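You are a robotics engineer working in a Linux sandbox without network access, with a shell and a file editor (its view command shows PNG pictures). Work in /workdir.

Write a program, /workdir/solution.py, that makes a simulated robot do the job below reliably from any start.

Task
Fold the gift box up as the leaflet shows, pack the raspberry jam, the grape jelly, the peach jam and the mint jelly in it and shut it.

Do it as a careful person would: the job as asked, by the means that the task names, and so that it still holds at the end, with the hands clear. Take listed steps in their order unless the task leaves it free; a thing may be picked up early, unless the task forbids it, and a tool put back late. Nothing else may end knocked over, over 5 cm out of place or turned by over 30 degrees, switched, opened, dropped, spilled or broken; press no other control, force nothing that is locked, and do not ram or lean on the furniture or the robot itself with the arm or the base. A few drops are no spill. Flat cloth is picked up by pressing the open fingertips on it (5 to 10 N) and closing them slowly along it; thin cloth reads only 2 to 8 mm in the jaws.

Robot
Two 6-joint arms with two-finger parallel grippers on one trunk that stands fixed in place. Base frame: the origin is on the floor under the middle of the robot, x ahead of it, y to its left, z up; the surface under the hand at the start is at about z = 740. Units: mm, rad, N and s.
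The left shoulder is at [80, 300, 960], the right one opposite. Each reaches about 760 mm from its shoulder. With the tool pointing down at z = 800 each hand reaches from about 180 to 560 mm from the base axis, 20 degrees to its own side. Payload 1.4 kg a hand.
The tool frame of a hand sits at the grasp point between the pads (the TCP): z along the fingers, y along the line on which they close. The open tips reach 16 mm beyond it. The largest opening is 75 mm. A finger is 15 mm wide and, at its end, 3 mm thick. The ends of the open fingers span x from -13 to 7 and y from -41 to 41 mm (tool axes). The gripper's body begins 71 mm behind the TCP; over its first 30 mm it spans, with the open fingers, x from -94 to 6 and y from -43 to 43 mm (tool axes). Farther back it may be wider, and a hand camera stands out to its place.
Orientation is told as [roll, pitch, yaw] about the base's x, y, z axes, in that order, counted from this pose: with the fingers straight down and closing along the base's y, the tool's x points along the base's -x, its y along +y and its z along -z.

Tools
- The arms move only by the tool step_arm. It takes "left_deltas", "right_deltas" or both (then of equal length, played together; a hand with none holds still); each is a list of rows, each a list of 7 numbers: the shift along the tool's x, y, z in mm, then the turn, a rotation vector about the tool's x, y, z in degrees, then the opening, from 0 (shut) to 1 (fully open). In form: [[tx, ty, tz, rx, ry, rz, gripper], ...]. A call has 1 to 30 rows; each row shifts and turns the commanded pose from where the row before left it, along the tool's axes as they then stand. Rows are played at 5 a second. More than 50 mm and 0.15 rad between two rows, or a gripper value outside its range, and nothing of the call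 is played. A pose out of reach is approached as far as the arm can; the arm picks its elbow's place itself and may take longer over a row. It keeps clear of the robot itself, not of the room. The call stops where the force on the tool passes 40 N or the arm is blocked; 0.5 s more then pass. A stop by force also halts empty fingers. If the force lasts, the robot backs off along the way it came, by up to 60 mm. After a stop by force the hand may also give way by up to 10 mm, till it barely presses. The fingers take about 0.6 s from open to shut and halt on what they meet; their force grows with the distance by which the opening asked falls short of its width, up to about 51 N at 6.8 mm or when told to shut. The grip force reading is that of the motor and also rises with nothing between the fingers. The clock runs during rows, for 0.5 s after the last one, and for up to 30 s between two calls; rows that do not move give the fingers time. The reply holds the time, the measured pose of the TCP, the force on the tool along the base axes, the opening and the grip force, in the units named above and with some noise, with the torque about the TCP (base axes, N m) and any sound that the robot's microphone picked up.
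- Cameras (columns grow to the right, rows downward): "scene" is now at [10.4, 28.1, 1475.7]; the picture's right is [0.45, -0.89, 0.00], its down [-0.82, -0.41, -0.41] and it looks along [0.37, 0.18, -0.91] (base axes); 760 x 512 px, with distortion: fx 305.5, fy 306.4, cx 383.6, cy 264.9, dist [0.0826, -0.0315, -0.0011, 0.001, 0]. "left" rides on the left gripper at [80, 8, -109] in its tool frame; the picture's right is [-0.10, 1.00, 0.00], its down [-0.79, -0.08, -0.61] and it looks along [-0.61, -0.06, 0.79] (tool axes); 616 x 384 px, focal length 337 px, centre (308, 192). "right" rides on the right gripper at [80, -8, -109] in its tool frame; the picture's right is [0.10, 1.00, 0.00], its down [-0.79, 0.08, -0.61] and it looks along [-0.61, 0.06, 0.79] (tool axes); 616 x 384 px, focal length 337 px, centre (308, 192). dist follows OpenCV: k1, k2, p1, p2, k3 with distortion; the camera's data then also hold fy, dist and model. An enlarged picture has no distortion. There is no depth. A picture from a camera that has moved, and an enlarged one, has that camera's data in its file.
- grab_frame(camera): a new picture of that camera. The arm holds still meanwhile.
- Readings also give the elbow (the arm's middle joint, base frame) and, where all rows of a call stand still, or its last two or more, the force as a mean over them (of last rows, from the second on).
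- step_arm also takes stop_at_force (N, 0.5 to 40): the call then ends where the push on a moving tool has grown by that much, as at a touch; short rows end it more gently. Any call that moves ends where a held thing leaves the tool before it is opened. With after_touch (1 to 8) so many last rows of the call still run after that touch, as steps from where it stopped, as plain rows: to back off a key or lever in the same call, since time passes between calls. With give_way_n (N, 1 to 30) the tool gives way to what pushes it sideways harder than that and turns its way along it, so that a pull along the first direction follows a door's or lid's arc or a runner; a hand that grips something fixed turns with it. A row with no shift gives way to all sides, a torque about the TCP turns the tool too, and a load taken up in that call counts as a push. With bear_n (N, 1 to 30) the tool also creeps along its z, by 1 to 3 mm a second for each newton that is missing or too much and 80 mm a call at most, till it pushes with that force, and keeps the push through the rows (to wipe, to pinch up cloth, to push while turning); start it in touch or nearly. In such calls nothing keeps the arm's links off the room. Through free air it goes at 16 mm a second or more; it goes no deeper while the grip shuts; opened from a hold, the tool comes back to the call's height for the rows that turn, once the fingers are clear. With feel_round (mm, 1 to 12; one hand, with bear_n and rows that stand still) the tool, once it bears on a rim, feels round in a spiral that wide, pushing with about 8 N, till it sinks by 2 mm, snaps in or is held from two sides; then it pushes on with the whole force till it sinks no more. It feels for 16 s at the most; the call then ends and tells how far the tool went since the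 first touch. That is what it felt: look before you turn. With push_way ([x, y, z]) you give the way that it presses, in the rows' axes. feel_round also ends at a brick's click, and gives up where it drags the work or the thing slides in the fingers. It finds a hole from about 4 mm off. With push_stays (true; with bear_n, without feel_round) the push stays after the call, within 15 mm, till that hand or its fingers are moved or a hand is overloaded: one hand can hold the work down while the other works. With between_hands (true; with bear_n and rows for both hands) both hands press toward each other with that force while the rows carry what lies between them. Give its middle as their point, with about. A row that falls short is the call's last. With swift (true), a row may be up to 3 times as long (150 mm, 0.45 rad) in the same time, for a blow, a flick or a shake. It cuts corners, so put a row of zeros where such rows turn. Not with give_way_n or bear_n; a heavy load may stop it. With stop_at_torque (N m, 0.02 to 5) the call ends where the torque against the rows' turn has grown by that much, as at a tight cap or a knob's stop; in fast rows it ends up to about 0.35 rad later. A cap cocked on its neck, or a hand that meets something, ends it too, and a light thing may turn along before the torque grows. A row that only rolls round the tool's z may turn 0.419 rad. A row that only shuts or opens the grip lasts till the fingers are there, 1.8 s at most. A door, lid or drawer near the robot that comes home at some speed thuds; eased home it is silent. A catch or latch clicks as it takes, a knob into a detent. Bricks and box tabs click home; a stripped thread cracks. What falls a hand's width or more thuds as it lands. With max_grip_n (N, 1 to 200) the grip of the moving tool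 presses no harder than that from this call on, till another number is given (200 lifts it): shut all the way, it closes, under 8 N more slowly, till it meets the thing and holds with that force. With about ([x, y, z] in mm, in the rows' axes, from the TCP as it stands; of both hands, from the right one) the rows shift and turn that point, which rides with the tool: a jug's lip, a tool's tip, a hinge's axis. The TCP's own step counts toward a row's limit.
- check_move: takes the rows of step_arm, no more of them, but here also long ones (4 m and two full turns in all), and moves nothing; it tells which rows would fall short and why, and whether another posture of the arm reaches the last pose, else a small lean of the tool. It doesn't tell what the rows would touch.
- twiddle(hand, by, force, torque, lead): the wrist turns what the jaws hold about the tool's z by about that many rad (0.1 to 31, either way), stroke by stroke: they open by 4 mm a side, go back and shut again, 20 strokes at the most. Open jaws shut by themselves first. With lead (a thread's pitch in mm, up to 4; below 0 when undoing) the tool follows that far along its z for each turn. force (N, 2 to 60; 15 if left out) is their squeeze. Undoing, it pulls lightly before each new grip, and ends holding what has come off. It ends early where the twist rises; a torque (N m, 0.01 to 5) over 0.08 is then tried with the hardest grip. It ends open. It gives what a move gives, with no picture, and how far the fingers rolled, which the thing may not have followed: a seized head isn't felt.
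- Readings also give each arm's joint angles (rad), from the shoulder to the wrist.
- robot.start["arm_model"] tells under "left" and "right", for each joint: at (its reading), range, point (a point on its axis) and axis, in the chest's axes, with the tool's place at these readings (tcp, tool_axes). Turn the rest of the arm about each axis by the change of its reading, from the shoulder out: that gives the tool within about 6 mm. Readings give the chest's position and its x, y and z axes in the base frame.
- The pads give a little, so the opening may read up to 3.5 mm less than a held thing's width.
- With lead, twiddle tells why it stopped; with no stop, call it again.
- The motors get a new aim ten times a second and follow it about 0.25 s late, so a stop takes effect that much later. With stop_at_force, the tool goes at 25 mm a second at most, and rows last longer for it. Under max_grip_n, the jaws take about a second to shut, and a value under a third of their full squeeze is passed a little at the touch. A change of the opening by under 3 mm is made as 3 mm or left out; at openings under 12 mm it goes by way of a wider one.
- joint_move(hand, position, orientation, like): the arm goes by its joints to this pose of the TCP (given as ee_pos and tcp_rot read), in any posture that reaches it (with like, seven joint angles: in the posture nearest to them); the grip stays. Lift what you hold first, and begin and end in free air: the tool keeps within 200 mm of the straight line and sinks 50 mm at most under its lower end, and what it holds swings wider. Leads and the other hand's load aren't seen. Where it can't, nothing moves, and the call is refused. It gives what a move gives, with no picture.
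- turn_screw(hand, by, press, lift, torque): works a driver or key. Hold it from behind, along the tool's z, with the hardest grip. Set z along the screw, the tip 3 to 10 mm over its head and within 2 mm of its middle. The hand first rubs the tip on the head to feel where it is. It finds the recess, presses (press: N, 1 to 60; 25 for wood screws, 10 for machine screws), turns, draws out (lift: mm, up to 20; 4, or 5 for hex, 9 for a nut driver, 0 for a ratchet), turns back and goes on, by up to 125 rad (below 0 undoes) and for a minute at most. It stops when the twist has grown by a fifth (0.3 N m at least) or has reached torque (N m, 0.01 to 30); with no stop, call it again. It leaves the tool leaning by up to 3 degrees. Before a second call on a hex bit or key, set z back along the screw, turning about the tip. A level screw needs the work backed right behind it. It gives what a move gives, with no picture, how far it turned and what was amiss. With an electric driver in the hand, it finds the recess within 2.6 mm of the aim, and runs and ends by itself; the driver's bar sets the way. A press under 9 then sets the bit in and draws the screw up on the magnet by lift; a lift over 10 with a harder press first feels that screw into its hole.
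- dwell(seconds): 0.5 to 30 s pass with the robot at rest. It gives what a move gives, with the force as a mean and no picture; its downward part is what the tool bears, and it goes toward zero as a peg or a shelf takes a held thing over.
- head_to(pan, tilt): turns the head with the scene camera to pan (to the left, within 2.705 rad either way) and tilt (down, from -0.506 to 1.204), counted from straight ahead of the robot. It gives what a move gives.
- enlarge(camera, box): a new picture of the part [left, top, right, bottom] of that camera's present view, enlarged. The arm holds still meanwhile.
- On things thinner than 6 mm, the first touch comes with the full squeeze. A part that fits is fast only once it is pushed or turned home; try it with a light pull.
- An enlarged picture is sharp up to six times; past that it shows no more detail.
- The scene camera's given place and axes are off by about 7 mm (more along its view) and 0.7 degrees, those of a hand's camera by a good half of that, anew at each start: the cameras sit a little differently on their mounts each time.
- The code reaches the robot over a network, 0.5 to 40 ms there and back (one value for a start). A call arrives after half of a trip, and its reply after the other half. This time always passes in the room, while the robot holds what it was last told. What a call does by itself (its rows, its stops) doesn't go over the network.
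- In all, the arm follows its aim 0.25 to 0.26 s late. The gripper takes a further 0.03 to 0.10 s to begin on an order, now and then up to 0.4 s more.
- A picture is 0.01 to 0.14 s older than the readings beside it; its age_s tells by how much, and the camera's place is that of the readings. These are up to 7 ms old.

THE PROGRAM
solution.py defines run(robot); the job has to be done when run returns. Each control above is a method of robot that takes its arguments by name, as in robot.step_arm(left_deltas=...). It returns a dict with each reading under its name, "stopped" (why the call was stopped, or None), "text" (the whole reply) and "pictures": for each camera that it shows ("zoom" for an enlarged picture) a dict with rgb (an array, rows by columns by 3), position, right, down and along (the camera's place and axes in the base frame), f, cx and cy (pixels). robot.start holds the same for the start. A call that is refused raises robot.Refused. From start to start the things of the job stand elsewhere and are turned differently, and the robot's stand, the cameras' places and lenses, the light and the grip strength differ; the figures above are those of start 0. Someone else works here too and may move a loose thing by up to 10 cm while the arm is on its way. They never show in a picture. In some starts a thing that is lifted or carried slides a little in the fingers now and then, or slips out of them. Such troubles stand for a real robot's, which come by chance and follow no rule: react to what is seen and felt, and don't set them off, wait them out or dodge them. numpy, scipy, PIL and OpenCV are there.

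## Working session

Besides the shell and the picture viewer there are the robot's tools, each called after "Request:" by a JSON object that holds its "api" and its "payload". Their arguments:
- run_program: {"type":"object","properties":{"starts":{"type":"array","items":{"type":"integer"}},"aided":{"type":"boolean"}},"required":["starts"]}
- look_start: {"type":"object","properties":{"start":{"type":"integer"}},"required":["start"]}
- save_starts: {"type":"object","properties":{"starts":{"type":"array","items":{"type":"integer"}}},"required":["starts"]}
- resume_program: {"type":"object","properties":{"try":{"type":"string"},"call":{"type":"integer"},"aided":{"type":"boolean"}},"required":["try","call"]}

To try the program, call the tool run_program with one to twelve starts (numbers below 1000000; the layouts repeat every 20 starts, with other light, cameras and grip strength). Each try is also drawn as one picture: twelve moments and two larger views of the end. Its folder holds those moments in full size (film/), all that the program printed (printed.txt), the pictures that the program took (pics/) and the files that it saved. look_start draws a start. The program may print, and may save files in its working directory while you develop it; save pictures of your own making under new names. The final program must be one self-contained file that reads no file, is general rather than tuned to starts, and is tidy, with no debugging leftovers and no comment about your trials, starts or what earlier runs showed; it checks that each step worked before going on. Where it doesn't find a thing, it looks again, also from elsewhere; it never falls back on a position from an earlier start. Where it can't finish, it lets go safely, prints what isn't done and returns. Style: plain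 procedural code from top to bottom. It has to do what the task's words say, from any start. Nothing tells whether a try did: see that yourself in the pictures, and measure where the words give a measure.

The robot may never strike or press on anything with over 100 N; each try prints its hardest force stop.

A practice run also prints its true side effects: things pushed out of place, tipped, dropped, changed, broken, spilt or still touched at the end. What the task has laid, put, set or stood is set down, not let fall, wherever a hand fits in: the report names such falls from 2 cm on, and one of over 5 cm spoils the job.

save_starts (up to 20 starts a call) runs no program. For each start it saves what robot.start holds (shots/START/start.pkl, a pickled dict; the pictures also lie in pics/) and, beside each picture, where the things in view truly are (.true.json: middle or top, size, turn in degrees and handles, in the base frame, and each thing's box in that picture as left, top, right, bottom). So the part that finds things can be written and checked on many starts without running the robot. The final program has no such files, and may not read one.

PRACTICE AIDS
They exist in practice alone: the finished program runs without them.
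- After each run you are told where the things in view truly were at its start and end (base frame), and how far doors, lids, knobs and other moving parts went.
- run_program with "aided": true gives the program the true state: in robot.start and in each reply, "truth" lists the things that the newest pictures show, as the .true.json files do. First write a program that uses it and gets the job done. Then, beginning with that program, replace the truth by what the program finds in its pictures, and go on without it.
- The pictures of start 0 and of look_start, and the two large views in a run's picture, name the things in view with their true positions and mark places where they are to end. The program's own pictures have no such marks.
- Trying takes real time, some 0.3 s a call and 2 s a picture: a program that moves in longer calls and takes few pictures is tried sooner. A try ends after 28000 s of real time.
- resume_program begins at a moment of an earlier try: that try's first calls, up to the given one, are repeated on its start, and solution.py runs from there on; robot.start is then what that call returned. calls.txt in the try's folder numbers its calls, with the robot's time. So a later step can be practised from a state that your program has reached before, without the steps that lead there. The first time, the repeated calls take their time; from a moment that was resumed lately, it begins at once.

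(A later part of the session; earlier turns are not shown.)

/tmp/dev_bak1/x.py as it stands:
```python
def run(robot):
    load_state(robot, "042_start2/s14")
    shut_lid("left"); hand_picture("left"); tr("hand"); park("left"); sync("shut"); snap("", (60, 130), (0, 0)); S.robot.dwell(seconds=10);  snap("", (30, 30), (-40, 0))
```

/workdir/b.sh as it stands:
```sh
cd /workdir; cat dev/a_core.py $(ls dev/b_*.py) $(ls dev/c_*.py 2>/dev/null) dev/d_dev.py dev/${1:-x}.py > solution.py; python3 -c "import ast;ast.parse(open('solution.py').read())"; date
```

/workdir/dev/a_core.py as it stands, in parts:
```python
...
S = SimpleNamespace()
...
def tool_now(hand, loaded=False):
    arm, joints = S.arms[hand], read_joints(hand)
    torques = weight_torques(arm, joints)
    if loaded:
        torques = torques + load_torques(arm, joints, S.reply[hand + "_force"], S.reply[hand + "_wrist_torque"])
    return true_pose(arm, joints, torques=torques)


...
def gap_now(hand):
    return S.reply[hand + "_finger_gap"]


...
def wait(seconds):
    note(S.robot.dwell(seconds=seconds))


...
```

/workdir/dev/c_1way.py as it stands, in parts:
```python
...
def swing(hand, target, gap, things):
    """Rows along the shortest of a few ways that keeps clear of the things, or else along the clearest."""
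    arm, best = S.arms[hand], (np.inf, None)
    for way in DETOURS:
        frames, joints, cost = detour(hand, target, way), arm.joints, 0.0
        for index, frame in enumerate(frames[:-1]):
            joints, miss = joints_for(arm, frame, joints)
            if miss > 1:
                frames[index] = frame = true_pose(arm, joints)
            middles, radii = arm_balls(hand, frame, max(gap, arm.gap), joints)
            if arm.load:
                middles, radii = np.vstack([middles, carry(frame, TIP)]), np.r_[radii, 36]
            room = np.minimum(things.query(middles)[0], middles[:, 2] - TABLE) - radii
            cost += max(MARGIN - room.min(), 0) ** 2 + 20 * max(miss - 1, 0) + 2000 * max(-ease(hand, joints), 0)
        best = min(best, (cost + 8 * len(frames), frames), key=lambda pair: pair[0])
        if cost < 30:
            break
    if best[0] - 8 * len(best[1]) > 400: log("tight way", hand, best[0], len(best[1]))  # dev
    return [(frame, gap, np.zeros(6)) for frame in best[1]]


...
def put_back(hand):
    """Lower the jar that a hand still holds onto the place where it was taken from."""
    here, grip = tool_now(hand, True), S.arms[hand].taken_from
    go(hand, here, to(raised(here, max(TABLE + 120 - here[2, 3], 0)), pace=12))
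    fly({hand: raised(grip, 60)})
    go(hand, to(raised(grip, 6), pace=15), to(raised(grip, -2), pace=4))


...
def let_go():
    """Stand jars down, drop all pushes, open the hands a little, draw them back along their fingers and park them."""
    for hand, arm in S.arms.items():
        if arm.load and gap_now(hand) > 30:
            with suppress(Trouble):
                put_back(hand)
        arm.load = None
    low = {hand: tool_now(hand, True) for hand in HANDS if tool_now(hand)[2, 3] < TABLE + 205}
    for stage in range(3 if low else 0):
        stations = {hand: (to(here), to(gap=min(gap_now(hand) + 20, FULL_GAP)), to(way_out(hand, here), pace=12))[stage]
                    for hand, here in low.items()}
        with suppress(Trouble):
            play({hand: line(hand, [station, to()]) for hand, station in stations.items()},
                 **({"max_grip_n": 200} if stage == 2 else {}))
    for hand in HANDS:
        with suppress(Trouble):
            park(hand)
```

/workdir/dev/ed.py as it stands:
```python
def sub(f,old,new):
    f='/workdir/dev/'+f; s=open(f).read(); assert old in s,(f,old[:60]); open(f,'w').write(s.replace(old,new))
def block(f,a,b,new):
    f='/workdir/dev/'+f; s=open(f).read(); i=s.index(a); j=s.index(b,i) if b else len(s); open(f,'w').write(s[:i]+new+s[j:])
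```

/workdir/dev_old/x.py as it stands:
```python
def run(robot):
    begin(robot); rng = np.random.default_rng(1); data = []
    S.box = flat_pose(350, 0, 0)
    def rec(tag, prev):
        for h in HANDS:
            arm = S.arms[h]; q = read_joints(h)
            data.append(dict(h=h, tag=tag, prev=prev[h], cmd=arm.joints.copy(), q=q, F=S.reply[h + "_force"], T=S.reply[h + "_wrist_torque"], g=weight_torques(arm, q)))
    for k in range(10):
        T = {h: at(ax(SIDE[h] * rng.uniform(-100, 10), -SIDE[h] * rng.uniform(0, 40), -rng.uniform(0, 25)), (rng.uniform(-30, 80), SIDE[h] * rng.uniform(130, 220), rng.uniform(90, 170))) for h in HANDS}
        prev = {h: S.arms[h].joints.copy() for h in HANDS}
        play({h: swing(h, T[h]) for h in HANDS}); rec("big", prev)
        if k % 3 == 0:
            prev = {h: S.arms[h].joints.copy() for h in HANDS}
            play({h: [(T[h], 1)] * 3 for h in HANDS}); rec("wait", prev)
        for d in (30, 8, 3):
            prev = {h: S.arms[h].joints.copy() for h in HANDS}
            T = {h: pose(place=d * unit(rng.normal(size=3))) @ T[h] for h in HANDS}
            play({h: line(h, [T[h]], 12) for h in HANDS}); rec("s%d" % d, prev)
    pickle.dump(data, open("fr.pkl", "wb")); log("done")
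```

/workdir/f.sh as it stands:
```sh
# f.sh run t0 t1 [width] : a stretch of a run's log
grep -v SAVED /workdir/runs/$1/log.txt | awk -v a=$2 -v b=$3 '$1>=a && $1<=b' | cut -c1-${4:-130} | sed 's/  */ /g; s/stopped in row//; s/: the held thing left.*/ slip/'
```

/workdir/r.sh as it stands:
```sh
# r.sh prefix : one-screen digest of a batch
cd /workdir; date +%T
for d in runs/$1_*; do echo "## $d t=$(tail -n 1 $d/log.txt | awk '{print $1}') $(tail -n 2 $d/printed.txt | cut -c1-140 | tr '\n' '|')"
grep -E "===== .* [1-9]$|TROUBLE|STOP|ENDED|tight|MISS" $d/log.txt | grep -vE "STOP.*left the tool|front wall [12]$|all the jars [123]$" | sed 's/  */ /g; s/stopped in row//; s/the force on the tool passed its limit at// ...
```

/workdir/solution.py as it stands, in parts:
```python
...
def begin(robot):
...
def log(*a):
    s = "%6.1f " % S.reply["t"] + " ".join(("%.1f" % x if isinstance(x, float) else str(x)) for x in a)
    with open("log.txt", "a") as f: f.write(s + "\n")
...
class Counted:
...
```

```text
truly, at the start (base frame, mm): gift box middle [249.0, 4.0, 741.0], turned -90.0 degrees; raspberry jam middle [377.0, 286.0, 761.0], turned -110.0 degrees; gift box inside top [253.0, 4.0, 743.0], turned -90.0 degrees; grape jelly middle [468.0, 369.0, 761.0], turned -137.0 degrees; peach jam middle [262.0, -307.0, 761.0], turned 82.0 degrees; mint jelly middle [375.0, -251.0, 761.0], turned 91.0 degrees; gift box right back ear middle [320.0, -134.0, 741.0], turned to 0.0 degrees (shut 90.0, open 0.0); gift box right outer wall middle [248.0, -152.0, 741.0], turned to -0.0 degrees (shut 90.0, open 0.0); gift box right wall top middle [248.0, -188.0, 741.0], turned to -0.0 degrees (shut 90.0, open 0.0); gift box right lid wing middle [393.0, -131.0, 741.0], turned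 to 0.0 degrees (shut 90.0, open 0.0); gift box right inner wall middle [248.0, -223.0, 741.0], turned to -0.0 degrees (shut 90.0, open 0.0); gift box right front ear middle [176.0, -133.0, 741.0], turned to -0.0 degrees (shut 90.0, open 0.0); gift box back wall middle [323.0, 4.0, 741.0], turned to -0.0 degrees (shut 90.0, open 0.0); gift box lid middle [395.0, 3.0, 741.0], turned to -0.0 degrees (shut 90.0, open 0.0); gift box front wall middle [175.0, 4.0, 741.0], turned to -0.0 degrees (shut 90.0, open 0.0); gift box tuck flap middle [464.0, 3.0, 741.0], turned to -0.0 degrees (shut 90.0, open 0.0)
truly, at the end (base frame, mm): gift box middle [391.0, 1.0, 741.0], turned -87.0 degrees; gift box right wall top middle [396.0, -120.0, 806.0], turned to 94.3 degrees (shut 90.0, open 0.0); gift box right front ear middle [372.0, -121.0, 772.0], turned to 89.3 degrees (shut 90.0, open 0.0); gift box left wall top middle [386.0, 121.0, 806.0], turned to 92.6 degrees (shut 90.0, open 0.0); gift box right outer wall middle [396.0, -123.0, 774.0], turned to 89.6 degrees (shut 90.0, open 0.0); gift box left front ear middle [362.0, 119.0, 772.0], turned to 89.3 degrees (shut 90.0, open 0.0); gift box left outer wall middle [386.0, 124.0, 774.0], turned to 89.6 degrees (shut 90.0, open 0.0); gift box right inner wall middle [396.0, -116.0, 774.0], turned to 85.0 degrees (shut 90.0, open 0.0); gift box right lid wing middle [399.0, -110.0, 782.0], turned to 93.3 degrees (shut 90.0, open 0.0); gift box left inner wall middle [386.0, 117.0, 775.0], turned to 86.8 degrees (shut 90.0, open 0.0); gift box left lid wing middle [389.0, 112.0, 782.0], turned to 92.0 degrees (shut 90.0, open 0.0)
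truly, parts that move: gift box right back ear turns from 90 (shut) to 0 (open) degrees: 0 at the start, -1.1 to 144.9 on the way, 89.3 at the end; gift box right outer wall turns from 90 (shut) to 0 (open) degrees: -0 at the start, -0.4 to 90.4 on the way, 89.6 at the end; gift box right wall top turns from 90 (shut) to 0 (open) degrees: -0 at the start, -0 to 99.9 on the way, 94.3 at the end; gift box right lid wing turns from 90 (shut) to 0 (open) degrees: 0 at the start, 0 to 160.5 on the way, 93.3 at the end; gift box right inner wall turns from 90 (shut) to 0 (open) degrees: -0 at the start, -0 to 110 on the way, 85 at the end; gift box right front ear turns from 90 (shut) to 0 (open) degrees: -0 at the start, -0 to 146.3 on the way, 89.3 at the end; gift box back wall turns from 90 (shut) to 0 (open) degrees: -0 at the start, -1.1 to 137.4 on the way, 91.2 at the end; gift box lid turns from 90 (shut) to 0 (open) degrees: -0 at the start, -1.5 to 91.5 on the way, 91.4 at the end
The box is folded, packed and shut.

start 255: the program ran to its end; ended at 849 s after 573 calls; force stops 0; side effects: none; picture: runs/087_start255/film.png
truly, at the start (base frame, mm): gift box middle [329.0, 17.0, 741.0], turned -72.0 degrees; raspberry jam middle [534.0, 340.0, 761.0], turned 168.0 degrees; gift box inside top [333.0, 18.0, 743.0], turned -72.0 degrees; grape jelly middle [340.0, 365.0, 761.0], turned -9.0 degrees; peach jam middle [577.0, -140.0, 761.0], turned -146.0 degrees; mint jelly middle [504.0, -181.0, 761.0], turned 70.0 degrees; gift box left back ear middle [355.0, 170.0, 741.0], turned to 0.0 degrees (shut 90.0, open 0.0); gift box left wall top middle [270.0, 199.0, 741.0], turned to -0.0 degrees (shut 90.0, open 0.0); gift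 box left outer wall middle [281.0, 165.0, 741.0], turned to -0.0 degrees (shut 90.0, open 0.0); gift box left inner wall middle [259.0, 233.0, 741.0], turned to -0.0 degrees (shut 90.0, open 0.0); gift box left lid wing middle [425.0, 190.0, 741.0], turned to 0.0 degrees (shut 90.0, open 0.0); gift box left front ear middle [218.0, 126.0, 741.0], turned to -0.0 degrees (shut 90.0, open 0.0); gift box back wall middle [399.0, 39.0, 741.0], turned to -0.0 degrees (shut 90.0, open 0.0); gift box lid middle [468.0, 62.0, 741.0], turned to -0.0 degrees (shut 90.0, open 0.0); gift box front wall middle [259.0, -6.0, 741.0], turned to -0.0 degrees (shut 90.0, open 0.0); gift box tuck flap middle [534.0, 83.0, 741.0], turned to -0.0 degrees (shut 90.0, open 0.0)
truly, at the end (base frame, mm): gift box middle [393.0, 4.0, 741.0], turned -90.0 degrees; gift box left wall top middle [392.0, 125.0, 806.0], turned to 91.3 degrees (shut 90.0, open 0.0); gift box left front ear middle [368.0, 124.0, 772.0], turned to 89.3 degrees (shut 90.0, open 0.0); gift box left outer wall middle [392.0, 128.0, 774.0], turned to 89.6 degrees (shut 90.0, open 0.0); gift box left inner wall middle [392.0, 121.0, 775.0], turned to 88.0 degrees (shut 90.0, open 0.0); gift box right wall top middle [394.0, -116.0, 806.0], turned to 91.8 degrees (shut 90.0, open 0.0); gift box left lid wing middle [395.0, 115.0, 782.0], turned to 93.4 degrees (shut 90.0, open 0.0); gift box right front ear middle [370.0, -116.0, 772.0], turned to 89.3 degrees (shut 90.0, open 0.0); gift box right outer wall middle [394.0, -119.0, 774.0], turned to 89.6 degrees (shut 90.0, open 0.0); gift box right inner wall middle [394.0, -112.0, 775.0], turned to 87.6 degrees (shut 90.0, open 0.0); gift box right lid wing middle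 [397.0, -106.0, 782.0], turned to 93.1 degrees (shut 90.0, open 0.0)
truly, parts that move: gift box left back ear turns from 90 (shut) to 0 (open) degrees: 0 at the start, -2.8 to 149.1 on the way, 89.3 at the end; gift box left wall top turns from 90 (shut) to 0 (open) degrees: -0 at the start, -0.2 to 99.9 on the way, 91.3 at the end; gift box left outer wall turns from 90 (shut) to 0 (open) degrees: -0 at the start, -0 to 90.4 on the way, 89.6 at the end; gift box left inner wall turns from 90 (shut) to 0 (open) degrees: -0 at the start, -0 to 110.4 on the way, 88 at the end; gift box left lid wing turns from 90 (shut) to 0 (open) degrees: 0 at the start, 0 to 161.5 on the way, 93.4 at the end; gift box left front ear turns from 90 (shut) to 0 (open) degrees: -0 at the start, -0 to 151 on the way, 89.3 at the end; gift box back wall turns from 90 (shut) to 0 (open) degrees: -0 at the start, -0 to 136.5 on the way, 91.2 at the end; gift box lid turns from 90 (shut) to 0 (open) degrees: -0 at the start, -1.1 to 91.5 on the way, 91.3 at the end
The box is folded, packed and shut.

start 256: the program ran to its end; ended at 862 s after 572 calls; force stops 0; side effects: none; picture: runs/087_start256/film.png
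truly, at the start (base frame, mm): gift box middle [453.0, 206.0, 741.0], turned -115.0 degrees; gift box inside top [457.0, 204.0, 743.0], turned -115.0 degrees; grape jelly middle [531.0, 527.0, 761.0], turned -154.0 degrees; peach jam middle [518.0, -124.0, 761.0], turned 162.0 degrees; mint jelly middle [434.0, -214.0, 761.0], turned -114.0 degrees; gift box front wall middle [387.0, 237.0, 741.0], turned to -0.0 degrees (shut 90.0, open 0.0); gift box right front ear middle [329.0, 112.0, 741.0], turned to -0.0 degrees (shut 90.0, open 0.0); gift box left front ear middle [447.0, 361.0, 741.0], turned to -0.0 degrees (shut 90.0, open 0.0); gift box right outer wall middle [386.0, 65.0, 741.0], turned to -0.0 degrees (shut 90.0, open 0.0); gift box right wall top middle [371.0, 32.0, 741.0], turned to -0.0 degrees (shut 90.0, open 0.0); gift box back wall middle [520.0, 174.0, 741.0], turned to -0.0 degrees (shut 90.0, open 0.0); gift box left outer wall middle [520.0, 347.0, 741.0], turned to -0.0 degrees (shut 90.0, open 0.0); gift box right back ear middle [459.0, 50.0, 741.0], turned to 0.0 degrees (shut 90.0, open 0.0); gift box right inner wall middle [356.0, 1.0, 741.0], turned to -0.0 degrees (shut 90.0, open 0.0); gift box left wall top middle [536.0, 379.0, 741.0], turned to -0.0 degrees (shut 90.0, open 0.0); gift box left back ear middle [578.0, 299.0, 741.0], turned to 0.0 degrees (shut 90.0, open 0.0)
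truly, at the end (base frame, mm): gift box middle [397.0, 2.0, 741.0], turned -87.0 degrees; gift box right wall top middle [402.0, -118.0, 806.0], turned to 93.2 degrees (shut 90.0, open 0.0); gift box right front ear middle [378.0, -119.0, 772.0], turned to 89.3 degrees (shut 90.0, open 0.0); gift box left wall top middle [391.0, 122.0, 806.0], turned to 92.0 degrees (shut 90.0, open 0.0); gift box right outer wall middle [403.0, -122.0, 774.0], turned to 89.6 degrees (shut 90.0, open 0.0); gift box left front ear middle [367.0, 121.0, 772.0], turned to 89.3 degrees (shut 90.0, open 0.0); gift box right inner wall middle [402.0, -115.0, 774.0], turned to 86.2 degrees (shut 90.0, open 0.0); gift box left outer wall middle [391.0, 125.0, 774.0], turned to 89.6 degrees (shut 90.0, open 0.0); gift box right lid wing middle [405.0, -109.0, 782.0], turned to 93.8 degrees (shut 90.0, open 0.0); gift box left inner wall middle [392.0, 118.0, 775.0], turned to 87.4 degrees (shut 90.0, open 0.0); gift box left lid wing middle [395.0, 112.0, 782.0], turned to 93.9 degrees (shut 90.0, open 0.0)
truly, parts that move: gift box front wall turns from 90 (shut) to 0 (open) degrees: -0 at the start, -0 to 130.4 on the way, 89.2 at the end; gift box right front ear turns from 90 (shut) to 0 (open) degrees: -0 at the start, -0 to 148.7 on the way, 89.3 at the end; gift box left front ear turns from 90 (shut) to 0 (open) degrees: -0 at the start, -0 to 151 on the way, 89.3 at the end; gift box right outer wall turns from 90 (shut) to 0 (open) degrees: -0 at the start, -0 to 90.4 on the way, 89.6 at the end; gift box right wall top turns from 90 (shut) to 0 (open) degrees: -0 at the start, -0.2 to 100 on the way, 93.2 at the end; gift box back wall turns from 90 (shut) to 0 (open) degrees: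 -0 at the start, -0 to 137 on the way, 91.2 at the end; gift box left outer wall turns from 90 (shut) to 0 (open) degrees: -0 at the start, -0 to 90.4 on the way, 89.6 at the end; gift box right back ear turns from 90 (shut) to 0 (open) degrees: 0 at the start, -1.2 to 146.7 on the way, 89.3 at the end
The box is folded, packed and shut.
```

```bash
cd /workdir; sh r.sh 087; grep -c leant runs/087*/log.txt | tr '\n' ' '; grep -H leant runs/087*/log.txt | cut -c1-150 | head; grep view runs/087_start241/log.txt | tr '\n' '|' | sed 's/  */ /g'
```

```text
08:51:05
## runs/087_start241 t=904.6 The box is folded, packed and shut.|
 584.0 again: lock the left side wall 1
## runs/087_start244 t=840.6 The box is folded, packed and shut.|
 588.6 tight way left 1123.2 14
 662.5 TROUBLE  3 (right hand): the held thing left the tool; the commanded pose is now the measured one
 668.2 again: pack all the jars 4
## runs/087_start246 t=832.0 The box is folded, packed and shut.|
## runs/087_start248 t=791.8 The box is folded, packed and shut.|
## runs/087_start249 t=836.5 The box is folded, packed and shut.|
 118.5 again: slide the blank into reach 1
 656.1 TROUBLE  4 (right hand): the held thing left the tool; the commanded pose is now the measured one
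 659.5 STOP  5 (right hand):  40 N 
 665.5 again: pack all the jars 4
## runs/087_start250 t=999.4 The box is folded, packed and shut.|
 15.7 STOP left hand : row 9 (row 9: the arm would meet the robot's body; short by 9.0 mm and 0.087 rad)
 294.6 again: raise the front wall 3
 710.2 TROUBLE  5 (left hand): the held thing left the tool; the commanded pose is now the measured one
 800.1 again: pack all the jars 4
## runs/087_start251 t=903.4 The box is folded, packed and shut.|
 122.8 again: slide the blank into reach 1
 285.4 again: raise the front wall 3
 659.7 TROUBLE  4 (left hand): the held thing left the tool; the commanded pose is now the measured one
 735.7 again: pack all the jars 4
## runs/087_start252 t=888.9 The box is folded, packed and shut.|
 127.2 again: slide the blank into reach 1
## runs/087_start253 t=845.0 The box is folded, packed and shut.|
## runs/087_start254 t=867.9 The box is folded, packed and shut.|
## runs/087_start255 t=848.9 The box is folded, packed and shut.|
## runs/087_start256 t=861.6 The box is folded, packed and shut.|
 110.2 again: slide the blank into reach 1
 682.9 TROUBLE  4 (right hand): the held thing left the tool; the commanded pose is now the measured one
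 689.3 again: pack all the jars 4
runs/087_start241/log.txt:0 runs/087_start244/log.txt:0 runs/087_start246/log.txt:0 runs/087_start248/log.txt:0 runs/087_start249/log.txt:0 runs/087_start250/log.txt:0 runs/087_start251/log.txt:0 runs/087_start252/log.txt:0 runs/087_start253/log.txt:0 runs/087_start254/log.txt:0 runs/087_start255/log.txt:0 runs/087_start256/log.txt:0  8.6 left view 507 True| 11.1 left view 479 True| 13.2 left view 488 True| 16.0 left view 414 True| 19.4 left view 600 True| 24.1 right view 369 True| 26.8 right view 296 False| 31.6 right view 400 True| 134.3 left view 525 True| 136.8 left view 459 True| 139.0 left view 554 True| 141.8 left view 440 True| 145.8 left view 571 True| 148.7 left view 254 True| 151.3 left view 295 True| 155.4 left view 580 True| 158.8 left view 407 True| 164.9 right view 243 True| 167.8 right view 359 True| 169.9 right view 218 True| 172.8 right view 386 True| 179.0 right view 223 True| 181.5 right view 210 True| 185.5 right view 265 True| 188.8 right view 248 True|
```

```bash
cd /workdir; sh f.sh 087_start244 655 690 170; echo; sh f.sh 087_start249 648 690 170; echo; sh f.sh 087_start256 676 710 170; echo; sh f.sh 087_start250 705 825 130; echo;  sh f.sh 087_start251 655 760 130
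```

```text
 658.9 jar r 94,-453,31 e -1,2,-4 F 0,0,2 g42 
 662.5 STOP  3 (right hand) slip
 662.5 TROUBLE  3 (right hand) slip
 668.2 LOOK 407,16,-1 true 407,16,-1 lid=-2 front=90 back=90
 668.2 packed ['r', 'g', 'p'] ['6,79', '13,-20', '14,32']
 668.2 jars {'m': '494,-440'} None
 668.2 ===== pack all the jars 4
 671.2 sight m 494,-440 492,-440
 672.4 sight m 492,-440 490,-440
 676.3 jar r 92,-456,27 e -1,1,0 F 0,0,0 g42 
 683.9 set r 11,-70,30 e 1,2,0 F -1,-1,2 g42 
 689.5 LOOK 407,16,-1 true 407,16,-1 lid=-2 front=90 back=90
 689.5 packed ['r', 'g', 'p', 'm'] ['6,79', '10,-70', '14,-17', '14,32']
 689.5 jars {} None
 689.5 ===== bend the left wing 0

 649.3 sight m 519,-427 514,-428
 650.5 sight m 514,-428 513,-428
 654.6 jar r 135,-424,32 e -2,0,-5 F -1,0,1 g42 
 656.1 STOP  4 (right hand) slip
 656.1 TROUBLE  4 (right hand) slip
 659.5 STOP  5 (right hand): the force on the tool passed its limit at 40 N (the readings are from after the
 665.5 LOOK 390,-3,-1 true 390,-3,-1 lid=-1 front=90 back=90
 665.5 packed ['r', 'g', 'p'] ['9,79', '14,31', '16,-20']
 665.5 jars {'m': '515,-426'} None
 665.5 ===== pack all the jars 4
 668.4 sight m 515,-426 511,-426
 669.6 sight m 511,-426 509,-426
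 673.5 jar r 129,-421,27 e 0,0,0 F 1,1,0 g42 
 681.5 set r 9,-69,30 e 3,1,0 F -1,0,2 g42 
 687.1 LOOK 390,-3,-1 true 390,-3,-1 lid=-1 front=90 back=90
 687.1 packed ['r', 'g', 'p', 'm'] ['9,79', '12,-69', '14,31', '16,-18']
 687.1 jars {} None
 687.1 ===== bend the left wing 0

 677.0 sight m 537,-327 537,-329
 681.0 jar r 126,-327,29 e -1,0,-2 F 1,0,0 g42 
 682.9 STOP  4 (right hand) slip
 682.9 TROUBLE  4 (right hand) slip
 689.3 LOOK 407,-7,2 true 407,-7,2 front=90 back=90
 689.3 packed ['r', 'g', 'p'] ['5,-20', '9,79', '12,33']
 689.3 jars {'m': '511,-341'} None
 689.3 ===== pack all the jars 4
 692.6 sight m 511,-341 511,-342
 693.9 sight m 511,-342 510,-341
 698.0 jar r 98,-335,28 e 0,0,-1 F 0,0,-1 g42 
 705.6 set r 12,-69,30 e 0,1,0 F -2,-1,3 g42 

 706.9 jar l 76,448,29 e -2,-1,-2 F 1,0,1 g42 
 710.2 STOP  5 (left hand) slip
 710.2 TROUBLE  5 (left hand) slip
 716.0 LOOK 410,-8,-1 true 410,-8,-1 lid=-2 front=90 back=90
 725.5 jars {'g': '541,308', 'm': '451,-457', 'p': '538,-328'} 463,448,120,0
 725.5 ===== pack all the jars 1
 727.6 seen 463,448,120,0 456,449,114,0
 727.6 stand up 460,450 17
 738.9 jar l 43,455,14 e -1,-1,1 F 0,2,0 g42 
 752.7 LOOK 410,-8,-1 true 410,-8,-1 lid=-2 front=90 back=90
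 752.7 jars {'r': '460,451', 'g': '541,308', 'm': '451,-457', 'p': '538,-328'} None
 752.7 ===== pack all the jars 2
 756.0 sight r 460,451 458,453
 757.2 sight r 458,453 457,452
 761.6 jar l 43,460,27 e 1,-1,0 F 0,-1,0 g42 
 769.8 set l 9,75,30 e 3,0,0 F 0,1,1 g42 
 776.1 LOOK 408,-6,-1 true 408,-6,-1 lid=-2 front=90 back=90
 776.1 packed ['r'] ['10,74']
 776.1 jars {'g': '541,308', 'm': '451,-457', 'p': '538,-328'} None
 776.1 ===== pack all the jars 3
 780.1 sight g 541,308 538,309
 781.3 sight g 538,309 536,309
 785.5 jar l 123,318,27 e 1,0,0 F 0,1,0 g42 
 793.8 set l 11,27,31 e 1,0,-1 F -1,0,2 g42 
 800.1 LOOK 409,-5,-2 true 409,-5,-2 lid=-2 front=90 back=90
 800.1 packed ['r', 'g'] ['10,77', '12,26']
 800.1 jars {'m': '451,-457', 'p': '538,-328'} None
 800.1 ===== pack all the jars 4
 803.8 sight p 538,-328 535,-329
 805.0 sight p 535,-329 535,-329
 809.3 jar r 138,-318,30 e 1,-2,-3 F 1,0,1 g42 
 818.3 set r 14,-18,33 e -2,0,-3 F -2,-2,5 g42 

 658.1 jar l 94,449,29 e -1,0,-2 F 0,1,3 g42 
 659.7 STOP  4 (left hand) slip
 659.7 TROUBLE  4 (left hand) slip
 665.7 LOOK 403,-5,-1 true 403,-5,-1 lid=-1 front=90 back=90
 665.7 jars {'r': '496,441', 'g': '531,307', 'p': '332,-447', 'm': '529,-347'} None
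 665.7 ===== pack all the jars 1
 668.8 sight r 496,441 495,441
 670.0 sight r 495,441 493,442
 673.9 jar l 90,448,27 e 0,-1,0 F 0,1,0 g42 
 682.0 set l 9,78,30 e 3,-3,0 F -1,0,0 g42 
 687.9 LOOK 401,-3,-1 true 401,-3,-1 lid=-1 front=90 back=90
 687.9 packed ['r'] ['8,75']
 687.9 jars {'g': '531,307', 'p': '332,-447', 'm': '529,-347'} None
 687.9 ===== pack all the jars 2
 691.2 sight g 531,307 529,308
 692.4 sight g 529,308 528,308
 696.5 jar l 124,312,24 e -1,2,3 F 1,0,0 g42 
 704.8 set l 10,27,28 e 2,0,2 F -1,2,3 g42 
 711.4 LOOK 401,-3,-1 true 401,-3,-1 lid=-1 front=90 back=90
 711.4 packed ['r', 'g'] ['8,24', '8,77']
 711.4 jars {'p': '332,-447', 'm': '529,-347'} None
 711.4 ===== pack all the jars 3
 714.6 sight p 332,-447 331,-450
 715.8 sight p 331,-450 331,-449
 719.8 jar r -58,-444,26 e 0,-1,1 F -1,0,-1 g42 
 728.9 set r 13,-21,31 e -1,3,-1 F 0,-1,-1 g42 
 735.7 LOOK 401,-3,-1 true 401,-3,-1 lid=-1 front=90 back=90
 735.7 packed ['r', 'g', 'p'] ['10,-21', '9,32', '8,77']
 735.7 jars {'m': '529,-347'} None
 735.7 ===== pack all the jars 4
 739.7 sight m 529,-347 526,-347
 740.9 sight m 526,-347 525,-348
 745.0 jar r 137,-338,26 e -2,-4,1 F 0,-1,-1 g42 
 753.0 set r 10,-67,29 e 2,-1,1 F -1,-1,1 g42 
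 759.4 LOOK 402,-3,-1 true 402,-3,-1 lid=-1 front=90 back=90
 759.4 packed ['r', 'g', 'p', 'm'] ['8,-66', '10,-13', '9,32', '8,77']
 759.4 jars {} None
 759.4 ===== bend the left wing 0
```

```bash
cd /workdir; awk '$0 ~ /6[56][0-9]\.[0-9]/' runs/087_start249/calls.txt | cut -c1-260 | sed -n '1,22p'; cat dev/d_dev.py | head -70
```

```text
447 650.5 s step_arm
448 650.5 s grab_frame
449 651.9 s step_arm
450 654.6 s step_arm
451 656.1 s step_arm
452 657.3 s step_arm
453 658.0 s step_arm
454 659.5 s step_arm
455 660.4 s step_arm
456 661.5 s step_arm
457 663.5 s step_arm
458 665.5 s step_arm
459 665.5 s enlarge
460 665.8 s enlarge
461 665.8 s enlarge
462 665.9 s enlarge
463 668.4 s step_arm
464 668.4 s grab_frame
465 669.6 s step_arm
466 669.6 s grab_frame


import pickle, time, os
np.set_printoptions(precision=1, suppress=True, linewidth=200)
def log(*a):
    s = "%6.1f " % S.reply["t"] + " ".join(("%.1f" % x if isinstance(x, float) else str(x)) for x in a)
    with open("log.txt", "a") as f: f.write(s + "\n")
def where(hand, point=TIP):
    """Where a point of the tool is, in the box's frame."""
    return carry(inverse(S.box) @ tool_now(hand, True), point)


class Counted:
    def __init__(s, robot, n=0): s._r = robot; s.n = n; s.start = robot.start; s.Refused = robot.Refused
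    def __getattr__(s, k):
        f = getattr(s._r, k)
        def g(*a, **kw):
            s.n += 1; return f(*a, **kw)
        return g
def save_state(name):
    d = {k: v for k, v in vars(S).items() if k not in ("robot",)}; d["calls"] = S.robot.n
    d["reply"] = {k: v for k, v in S.reply.items() if k != "pictures"}
    for a in S.arms.values():
        if a.lens: a.lens = {k: v for k, v in a.lens.items() if k != "rgb"}
    pickle.dump(d, open(name + ".pkl", "wb"))
    log("SAVED", name, "call", S.robot.n)
def load_state(robot, path):
    vars(S).update(pickle.load(open("/workdir/runs/" + path + ".pkl", "rb"))); S.robot = Counted(robot, S.calls)
    if not hasattr(S, "locked"): S.locked = {}; S.drawings = S.leaflet[sample(redness(S.wide), project(S.wide, S.wide["at"], S.leaflet)) > 0.12]
    S.lying = getattr(S, "lying", None); S.missed = getattr(S, "missed", None)
    for a in S.arms.values(): a.load = getattr(a, "load", None)
    if not hasattr(S, "gains"): S.gains = {c: colour_gains({"rgb": cv2.imread("/workdir/runs/%s/pics/000_%s.png" % (path.split("/")[0], c))[..., ::-1]}) for c in ("scene", *HANDS)}
def reuse(robot, path):
    """take an earlier calibration of the same start"""
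    begin(Counted(robot)); old = pickle.load(open("/workdir/runs/" + path + ".pkl", "rb"))
    for k in ("box", "scene_error", "wide"): setattr(S, k, old[k])
    for h in HANDS:
        for k in ("fit", "eye"): setattr(S.arms[h], k, getattr(old["arms"][h], k))
        take_stock(h)
    S.robot.head_to(pan=0.0, tilt=1.12); S.angles = {}
def short(n):
    n = n.replace("gift box ", "").replace("wall top", "top").replace(" wall", "").replace("lid wing", "wing").replace(" flap", "")
    return n
def abbr(n): return "".join(w[0].upper() for w in n.split()) if " " in n else n
def truth_angles(): return {short(x["name"]): x["now"] for x in S.reply.get("truth", []) if "now" in x}
def tr(tag=""):
    b = [x for x in S.reply.get("truth", []) if x["name"] == "gift box"]
    log(tag, "TRUTH", (b[0]["centre"], b[0]["yaw"], b[0]["tilt"]) if b else "", ang())
SEEN = {}
def ang(*names):
    return " ".join("%s=%.0f" % (abbr(k), v) for k, v in sorted(truth_angles().items()) if k in names or not names and abs(v - SEEN.get(k, 0)) > 1.4 and SEEN.update({k: v}) is None)
def heard():
    s = [l for l in S.reply["text"].split("\n") if not l.startswith(("t:", "left_", "right_", "chest", "head", "left joints", "right joints", "stop"))]
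    return " | ".join(x[:80] for x in s if x.strip())
def v3(v): return ','.join('%d' % round(x) for x in v)
def st(h, tag="", point=TIP):
    B = inverse(S.box); now = where(h, point); aim = carry(B @ S.arms[h].aim, point)
    log(tag, h[0], v3(now), "e", v3(aim - now), "F", v3(felt(h)), "g%.0f" % gap_now(h), ang(), bx(), heard())
LASTBOX = [None]
def bx():
    b = [x for x in S.reply.get("truth", []) if x["name"] == "gift box"]
    if not b: return ""
    now = np.array([*b[0]["centre"][:2], (b[0]["yaw"] + 180) % 180 - 90])
    if LASTBOX[0] is not None and np.abs(now - LASTBOX[0]).max() < 2: return ""
    LASTBOX[0] = now; return "BOX " + v3(now)
def snap(tag="", r=(170, 260), c=(40, 0)):
    scene_picture(carry(S.box, [[c[0] + x, c[1] + y, 30] for x in (-r[0], r[0]) for y in (-r[1], r[1])])); tr(tag)
def cs(a): return np.cos(np.radians(a)), np.sin(np.radians(a))
def sync(tag=""):
    """box pose and angles from the truth"""
```

```bash
cd /workdir; cat > /tmp/e.py <<'E'
exec(open('/workdir/dev/ed.py').read())
sub('c_1way.py','''    """Lower the jar that a hand still holds onto the place where it was taken from."""
    here, grip = tool_now(hand, True), S.arms[hand].taken_from
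''','''    """If the hand still holds its jar, lower it onto the place where it was taken from."""
    wait(1.5)
    if gap_now(hand) < 30:
        return
    here, grip = tool_now(hand, True), S.arms[hand].taken_from
''')
sub('c_1way.py','''        if arm.load and gap_now(hand) > 30:
''','''        if arm.load:
''')
E
python3 /tmp/e.py; sh b.sh; cat dev/x.py; sed -n 1,8p runs/087_start249/calls.txt
```

```text
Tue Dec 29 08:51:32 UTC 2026
def run(robot):
    begin(Counted(robot))
    work_through(STEPS)
1 2.1 s step_arm
2 3.4 s head_to
3 3.4 s grab_frame
4 3.6 s enlarge
5 4.7 s head_to
6 4.7 s grab_frame
7 4.8 s enlarge
8 4.8 s enlarge
```

```bash
cd /workdir; cat > dev/x_slip.py <<'E'
def run(robot):
    begin(Counted(robot))
    log("gap", gap_now("right"), S.reply["text"][:600])
    for _ in range(4):
        wait(0.5); log("gap", gap_now("right"), S.reply["right_ee_pos"])
    print(open("log.txt").read())
E
cp dev/x.py /tmp/x_keep.py; cp dev/x_slip.py dev/x.py; sh b.sh; cp /tmp/x_keep.py dev/x.py; tail -8 solution.py
```

```text
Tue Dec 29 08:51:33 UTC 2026
            load_state(robot, f[14:-4]); return log("state", f)
    raise RuntimeError("no state")
def run(robot):
    begin(Counted(robot))
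    log("gap", gap_now("right"), S.reply["text"][:600])
    for _ in range(4):
        wait(0.5); log("gap", gap_now("right"), S.reply["right_ee_pos"])
    print(open("log.txt").read())
```

Request:
{"api": "resume_program", "payload": {"try": "087_start249", "call": 451}}

```text
start 249: the program ran to its end; ended at 660 s after 4 calls; force stops 0; side effects: none; picture: runs/088_start249/film.png
truly, at the start (base frame, mm): gift box middle [389.0, 67.0, 741.0], turned -74.0 degrees; raspberry jam middle [259.0, 283.0, 761.0], turned -52.0 degrees; gift box inside top [393.0, 68.0, 743.0], turned -74.0 degrees; grape jelly middle [449.0, 300.0, 761.0], turned 99.0 degrees; peach jam middle [538.0, -291.0, 761.0], turned 78.0 degrees; mint jelly middle [446.0, -301.0, 761.0], turned 61.0 degrees; gift box left outer wall middle [347.0, 218.0, 741.0], turned to -0.0 degrees (shut 90.0, open 0.0); gift box left wall top middle [338.0, 252.0, 741.0], turned to -0.0 degrees (shut 90.0, open 0.0); gift box left front ear middle [283.0, 181.0, 741.0], turned to -0.0 degrees (shut 90.0, open 0.0); gift box left back ear middle [422.0, 219.0, 741.0], turned to 0.0 degrees (shut 90.0, open 0.0); gift box left inner wall middle [328.0, 286.0, 741.0], turned to -0.0 degrees (shut 90.0, open 0.0); gift box front wall middle [318.0, 47.0, 741.0], turned to -0.0 degrees (shut 90.0, open 0.0); gift box left lid wing middle [493.0, 236.0, 741.0], turned to 0.0 degrees (shut 90.0, open 0.0); gift box back wall middle [461.0, 87.0, 741.0], turned to -0.0 degrees (shut 90.0, open 0.0); gift box lid middle [530.0, 107.0, 741.0], turned to -0.0 degrees (shut 90.0, open 0.0); gift box tuck flap middle [597.0, 125.0, 741.0], turned to -0.0 degrees (shut 90.0, open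 0.0)
truly, at the end (base frame, mm): gift box middle [398.0, 8.0, 741.0], turned -91.0 degrees; raspberry jam middle [408.0, 86.0, 764.0], turned -7.0 degrees; gift box inside top [402.0, 8.0, 743.0], turned -91.0 degrees; grape jelly middle [412.0, 39.0, 764.0], turned 99.0 degrees; peach jam middle [414.0, -12.0, 764.0], turned 76.0 degrees; mint jelly middle [523.0, -415.0, 761.0], turned 59.0 degrees; gift box right lid wing middle [439.0, -128.0, 845.0], turned to 0.0 degrees (shut 90.0, open 0.0); gift box right back ear middle [420.0, -113.0, 772.0], turned to 89.3 degrees (shut 90.0, open 0.0); gift box right wall top middle [396.0, -113.0, 806.0], turned to 90.9 degrees (shut 90.0, open 0.0); gift box right outer wall middle [396.0, -116.0, 774.0], turned to 89.6 degrees (shut 90.0, open 0.0); parcel twine middle [800.0, -580.0, 775.0], turned -90.0 degrees; gift box right inner wall middle [396.0, -109.0, 775.0], turned to 88.5 degrees (shut 90.0, open 0.0); gift box right front ear middle [372.0, -112.0, 772.0], turned to 89.3 degrees (shut 90.0, open 0.0); gift box left lid wing middle [443.0, 142.0, 845.0], turned to 1.1 degrees (shut 90.0, open 0.0); leaflet middle [754.0, -97.0, 873.0], turned -99.0 degrees; gift box left wall top middle [400.0, 128.0, 806.0], turned to 92.1 degrees (shut 90.0, open 0.0)
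truly, parts that move: gift box left outer wall turns from 90 (shut) to 0 (open) degrees: -0 at the start, -0 to 90.4 on the way, 89.6 at the end; gift box left wall top turns from 90 (shut) to 0 (open) degrees: -0 at the start, -0.3 to 99.9 on the way, 92.1 at the end; gift box left front ear turns from 90 (shut) to 0 (open) degrees: -0 at the start, -0 to 149.1 on the way, 89.3 at the end; gift box left back ear turns from 90 (shut) to 0 (open) degrees: 0 at the start, -4 to 151.6 on the way, 89.3 at the end; gift box left inner wall turns from 90 (shut) to 0 (open) degrees: -0 at the start, -0 to 111.1 on the way, 87.3 at the end; gift box front wall turns from 90 (shut) to 0 (open) degrees: -0 at the start, -0 to 133.8 on the way, 89.9 at the end; gift box left lid wing turns from 90 (shut) to 0 (open) degrees: 0 at the start, 0 to 1.3 on the way, 1.1 at the end; gift box back wall turns from 90 (shut) to 0 (open) degrees: -0 at the start, -0 to 137.3 on the way, 89.3 at the end
 656.1 gap 30.8 t: 656.1
left_ee_pos: [237.4, 463.0, 962.0]
left_tcp_rot: [0.03, 0.011, -0.292]
left_force: [0.6, 0.7, -1.0]
left_wrist_torque: [0.01, 0.0, -0.02]
left_finger_gap: 74.5
left_grip_force: 0.1
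left_joint angles: [-0.583, -0.035, 0.0, 1.934, 1.225, 1.597, -0.876]
left_elbow: [69.0, 306.2, 1224.0]
right_ee_pos: [519.9, -412.9, 838.2]
right_tcp_rot: [0.042, -0.67, -0.056]
right_force: [1.3, -0.5, -0.2]
right_wrist_torque: [-0.02, -0.03, -0.01]
right_finger_gap: 30.8
right_grip_force: 0.1
right_joint angles: [-0.29, 0.515, 0.0, 1.861, 0.117, 1.384, -0.187]
right_elbow: [204.2, -342.9, 1190.0]
right j
 657.2 gap 10.7 [519.5, -413.2, 837.7]
 658.2 gap 0.0 [519.5, -412.8, 837.7]
 659.2 gap 0.0 [519.4, -412.8, 837.7]
 660.2 gap 0.0 [519.4, -412.8, 837.7]
```

```bash
cd /workdir; sh b.sh; tail -4 solution.py
```

```text
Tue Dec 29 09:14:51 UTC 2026
    raise RuntimeError("no state")
def run(robot):
    begin(Counted(robot))
    work_through(STEPS)
```

Request:
{"api": "run_program", "payload": {"starts": [257,258,259,260,261,262,263,264,265,266,267,268]}}

```text
start 257: the program ran to its end; ended at 852 s after 569 calls; force stops 1, the hardest at 40 N; side effects: none; picture: runs/089_start257/film.png
truly, at the start (base frame, mm): gift box middle [283.0, 57.0, 741.0], turned -111.0 degrees; raspberry jam middle [447.0, 472.0, 761.0], turned -40.0 degrees; gift box inside top [286.0, 55.0, 743.0], turned -111.0 degrees; grape jelly middle [342.0, 517.0, 761.0], turned 149.0 degrees; peach jam middle [295.0, -252.0, 761.0], turned 63.0 degrees; mint jelly middle [529.0, -60.0, 761.0], turned -118.0 degrees; gift box right outer wall middle [226.0, -89.0, 741.0], turned to -0.0 degrees (shut 90.0, open 0.0); gift box right back ear middle [300.0, -98.0, 741.0], turned to 0.0 degrees (shut 90.0, open 0.0); gift box left inner wall middle [365.0, 268.0, 741.0], turned to -0.0 degrees (shut 90.0, open 0.0); gift box back wall middle [352.0,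 30.0, 741.0], turned to -0.0 degrees (shut 90.0, open 0.0); gift box left front ear middle [266.0, 211.0, 741.0], turned to -0.0 degrees (shut 90.0, open 0.0); gift box left wall top middle [353.0, 235.0, 741.0], turned to -0.0 degrees (shut 90.0, open 0.0); gift box right front ear middle [165.0, -45.0, 741.0], turned to -0.0 degrees (shut 90.0, open 0.0); gift box right wall top middle [213.0, -122.0, 741.0], turned to -0.0 degrees (shut 90.0, open 0.0); gift box front wall middle [214.0, 84.0, 741.0], turned to -0.0 degrees (shut 90.0, open 0.0); gift box left outer wall middle [340.0, 202.0, 741.0], turned to -0.0 degrees (shut 90.0, open 0.0)
truly, at the end (base frame, mm): gift box middle [391.0, 5.0, 741.0], turned -88.0 degrees; gift box right wall top middle [395.0, -115.0, 806.0], turned to 94.3 degrees (shut 90.0, open 0.0); gift box right front ear middle [371.0, -115.0, 772.0], turned to 89.3 degrees (shut 90.0, open 0.0); gift box right outer wall middle [395.0, -118.0, 774.0], turned to 89.6 degrees (shut 90.0, open 0.0); gift box left wall top middle [387.0, 125.0, 806.0], turned to 91.8 degrees (shut 90.0, open 0.0); gift box right inner wall middle [395.0, -111.0, 774.0], turned to 85.1 degrees (shut 90.0, open 0.0); gift box right lid wing middle [397.0, -106.0, 782.0], turned to 91.9 degrees (shut 90.0, open 0.0); gift box left front ear middle [363.0, 125.0, 772.0], turned to 89.3 degrees (shut 90.0, open 0.0); gift box left outer wall middle [387.0, 129.0, 774.0], turned to 89.6 degrees (shut 90.0, open 0.0); gift box left inner wall middle [387.0, 122.0, 775.0], turned to 87.6 degrees (shut 90.0, open 0.0); gift box left lid wing middle [390.0, 116.0, 782.0], turned to 92.9 degrees (shut 90.0, open 0.0)
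truly, parts that move: gift box right outer wall turns from 90 (shut) to 0 (open) degrees: -0 at the start, -0.3 to 90.4 on the way, 89.6 at the end; gift box right back ear turns from 90 (shut) to 0 (open) degrees: 0 at the start, -1.1 to 144 on the way, 89.3 at the end; gift box left inner wall turns from 90 (shut) to 0 (open) degrees: -0 at the start, -0 to 110 on the way, 87.6 at the end; gift box back wall turns from 90 (shut) to 0 (open) degrees: -0 at the start, -0 to 138.3 on the way, 91.2 at the end; gift box left front ear turns from 90 (shut) to 0 (open) degrees: -0 at the start, -0.6 to 148.5 on the way, 89.3 at the end; gift box left wall top turns from 90 (shut) to 0 (open) degrees: -0 at the start, -0.3 to 99.7 on the way, 91.8 at the end; gift box right front ear turns from 90 (shut) to 0 (open) degrees: -0 at the start, -1.1 to 147.1 on the way, 89.3 at the end; gift box right wall top turns from 90 (shut) to 0 (open) degrees: -0 at the start, -0 to 100.1 on the way, 94.3 at the end
The box is folded, packed and shut.

start 258: the program ran to its end; ended at 891 s after 553 calls; force stops 0; side effects: none; picture: runs/089_start258/film.png
truly, at the start (base frame, mm): gift box middle [300.0, 162.0, 741.0], turned -91.0 degrees; raspberry jam middle [387.0, 352.0, 761.0], turned -160.0 degrees; gift box inside top [304.0, 162.0, 743.0], turned -91.0 degrees; grape jelly middle [511.0, 353.0, 761.0], turned 175.0 degrees; peach jam middle [490.0, -99.0, 761.0], turned 167.0 degrees; mint jelly middle [365.0, -235.0, 761.0], turned -36.0 degrees; gift box right inner wall middle [298.0, -65.0, 741.0], turned to -0.0 degrees (shut 90.0, open 0.0); gift box right wall top middle [299.0, -30.0, 741.0], turned to -0.0 degrees (shut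 90.0, open 0.0); gift box right outer wall middle [299.0, 6.0, 741.0], turned to -0.0 degrees (shut 90.0, open 0.0); gift box right front ear middle [227.0, 25.0, 741.0], turned to -0.0 degrees (shut 90.0, open 0.0); gift box right back ear middle [371.0, 23.0, 741.0], turned to 0.0 degrees (shut 90.0, open 0.0); gift box left outer wall middle [302.0, 318.0, 741.0], turned to -0.0 degrees (shut 90.0, open 0.0); gift box left front ear middle [230.0, 300.0, 741.0], turned to -0.0 degrees (shut 90.0, open 0.0); gift box left wall top middle [302.0, 354.0, 741.0], turned to -0.0 degrees (shut 90.0, open 0.0); gift box left back ear middle [374.0, 299.0, 741.0], turned to 0.0 degrees (shut 90.0, open 0.0); gift box front wall middle [227.0, 163.0, 741.0], turned to -0.0 degrees (shut 90.0, open 0.0)
truly, at the end (base frame, mm): gift box middle [400.0, -3.0, 741.0], turned -90.0 degrees; gift box right wall top middle [399.0, -123.0, 806.0], turned to 91.1 degrees (shut 90.0, open 0.0); gift box right front ear middle [375.0, -123.0, 772.0], turned to 89.3 degrees (shut 90.0, open 0.0); gift box right outer wall middle [399.0, -126.0, 774.0], turned to 89.6 degrees (shut 90.0, open 0.0); gift box left wall top middle [400.0, 118.0, 806.0], turned to 92.7 degrees (shut 90.0, open 0.0); gift box right inner wall middle [399.0, -119.0, 775.0], turned to 88.2 degrees (shut 90.0, open 0.0); gift box left front ear middle [376.0, 118.0, 772.0], turned to 89.3 degrees (shut 90.0, open 0.0); gift box right lid wing middle [402.0, -113.0, 782.0], turned to 93.5 degrees (shut 90.0, open 0.0); gift box left outer wall middle [400.0, 121.0, 774.0], turned to 89.6 degrees (shut 90.0, open 0.0); gift box left inner wall middle [400.0, 114.0, 775.0], turned to 86.7 degrees (shut 90.0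, open 0.0); gift box left lid wing middle [403.0, 108.0, 782.0], turned to 93.6 degrees (shut 90.0, open 0.0)
truly, parts that move: gift box right inner wall turns from 90 (shut) to 0 (open) degrees: -0 at the start, -0 to 110.6 on the way, 88.2 at the end; gift box right wall top turns from 90 (shut) to 0 (open) degrees: -0 at the start, -0 to 99.8 on the way, 91.1 at the end; gift box right outer wall turns from 90 (shut) to 0 (open) degrees: -0 at the start, -0 to 90.4 on the way, 89.6 at the end; gift box right front ear turns from 90 (shut) to 0 (open) degrees: -0 at the start, -0 to 147.2 on the way, 89.3 at the end; gift box right back ear turns from 90 (shut) to 0 (open) degrees: 0 at the start, -1.5 to 145.6 on the way, 89.3 at the end; gift box left outer wall turns from 90 (shut) to 0 (open) degrees: -0 at the start, -0 to 90.4 on the way, 89.6 at the end; gift box left front ear turns from 90 (shut) to 0 (open) degrees: -0 at the start, -0 to 149.8 on the way, 89.3 at the end; gift box left wall top turns from 90 (shut) to 0 (open) degrees: -0 at the start, -0.2 to 100 on the way, 92.7 at the end
The box is folded, packed and shut.

start 259: the program ran to its end; ended at 840 s after 532 calls; force stops 0; side effects: none; picture: runs/089_start259/film.png
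truly, at the start (base frame, mm): gift box middle [449.0, -59.0, 741.0], turned -87.0 degrees; raspberry jam middle [428.0, 333.0, 761.0], turned 77.0 degrees; gift box inside top [453.0, -58.0, 743.0], turned -87.0 degrees; grape jelly middle [556.0, 234.0, 761.0], turned 154.0 degrees; peach jam middle [596.0, -252.0, 761.0], turned 83.0 degrees; mint jelly middle [626.0, -343.0, 761.0], turned -156.0 degrees; gift box right inner wall middle [461.0, -285.0, 741.0], turned to -0.0 degrees (shut 90.0, open 0.0); gift box right wall top middle [459.0, -250.0, 741.0], turned to -0.0 degrees (shut 90.0, open 0.0); gift box right front ear middle [384.0, -200.0, 741.0], turned to -0.0 degrees (shut 90.0, open 0.0); gift box left inner wall middle [438.0, 168.0, 741.0], turned to -0.0 degrees (shut 90.0, open 0.0); gift box right outer wall middle [457.0, -214.0, 741.0], turned to -0.0 degrees (shut 90.0, open 0.0); gift box left wall top middle [439.0, 133.0, 741.0], turned to -0.0 degrees (shut 90.0, open 0.0)
truly, at the end (base frame, mm): gift box middle [388.0, -3.0, 741.0], turned -90.0 degrees; gift box left wall top middle [388.0, 118.0, 806.0], turned to 93.8 degrees (shut 90.0, open 0.0); gift box left front ear middle [364.0, 118.0, 772.0], turned to 89.3 degrees (shut 90.0, open 0.0); gift box left outer wall middle [388.0, 121.0, 774.0], turned to 89.6 degrees (shut 90.0, open 0.0); gift box right wall top middle [388.0, -123.0, 806.0], turned to 90.5 degrees (shut 90.0, open 0.0); gift box left inner wall middle [388.0, 114.0, 774.0], turned to 85.6 degrees (shut 90.0, open 0.0); gift box left lid wing middle [391.0, 108.0, 782.0], turned to 94.4 degrees (shut 90.0, open 0.0); gift box right front ear middle [363.0, -123.0, 772.0], turned to 89.3 degrees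 (shut 90.0, open 0.0); gift box right outer wall middle [388.0, -126.0, 774.0], turned to 89.6 degrees (shut 90.0, open 0.0); gift box right inner wall middle [388.0, -119.0, 775.0], turned to 88.9 degrees (shut 90.0, open 0.0); gift box right lid wing middle [390.0, -113.0, 782.0], turned to 93.6 degrees (shut 90.0, open 0.0)
truly, parts that move: gift box right inner wall turns from 90 (shut) to 0 (open) degrees: -0 at the start, -0 to 107 on the way, 88.9 at the end; gift box right wall top turns from 90 (shut) to 0 (open) degrees: -0 at the start, -0 to 100.1 on the way, 90.5 at the end; gift box right front ear turns from 90 (shut) to 0 (open) degrees: -0 at the start, -1.3 to 145.5 on the way, 89.3 at the end; gift box left inner wall turns from 90 (shut) to 0 (open) degrees: -0 at the start, -0 to 110.3 on the way, 85.6 at the end; gift box right outer wall turns from 90 (shut) to 0 (open) degrees: -0 at the start, -0 to 90.4 on the way, 89.6 at the end; gift box left wall top turns from 90 (shut) to 0 (open) degrees: -0 at the start, -0.2 to 99.9 on the way, 93.8 at the end; gift box right back ear turns from 90 (shut) to 0 (open) degrees: 0 at the start, -1.1 to 143.2 on the way, 89.3 at the end; gift box left front ear turns from 90 (shut) to 0 (open) degrees: -0 at the start, -0 to 151.6 on the way, 89.3 at the end
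The box is folded, packed and shut.

start 260: the program ran to its end; ended at 864 s after 553 calls; force stops 0; side effects: none; picture: runs/089_start260/film.png
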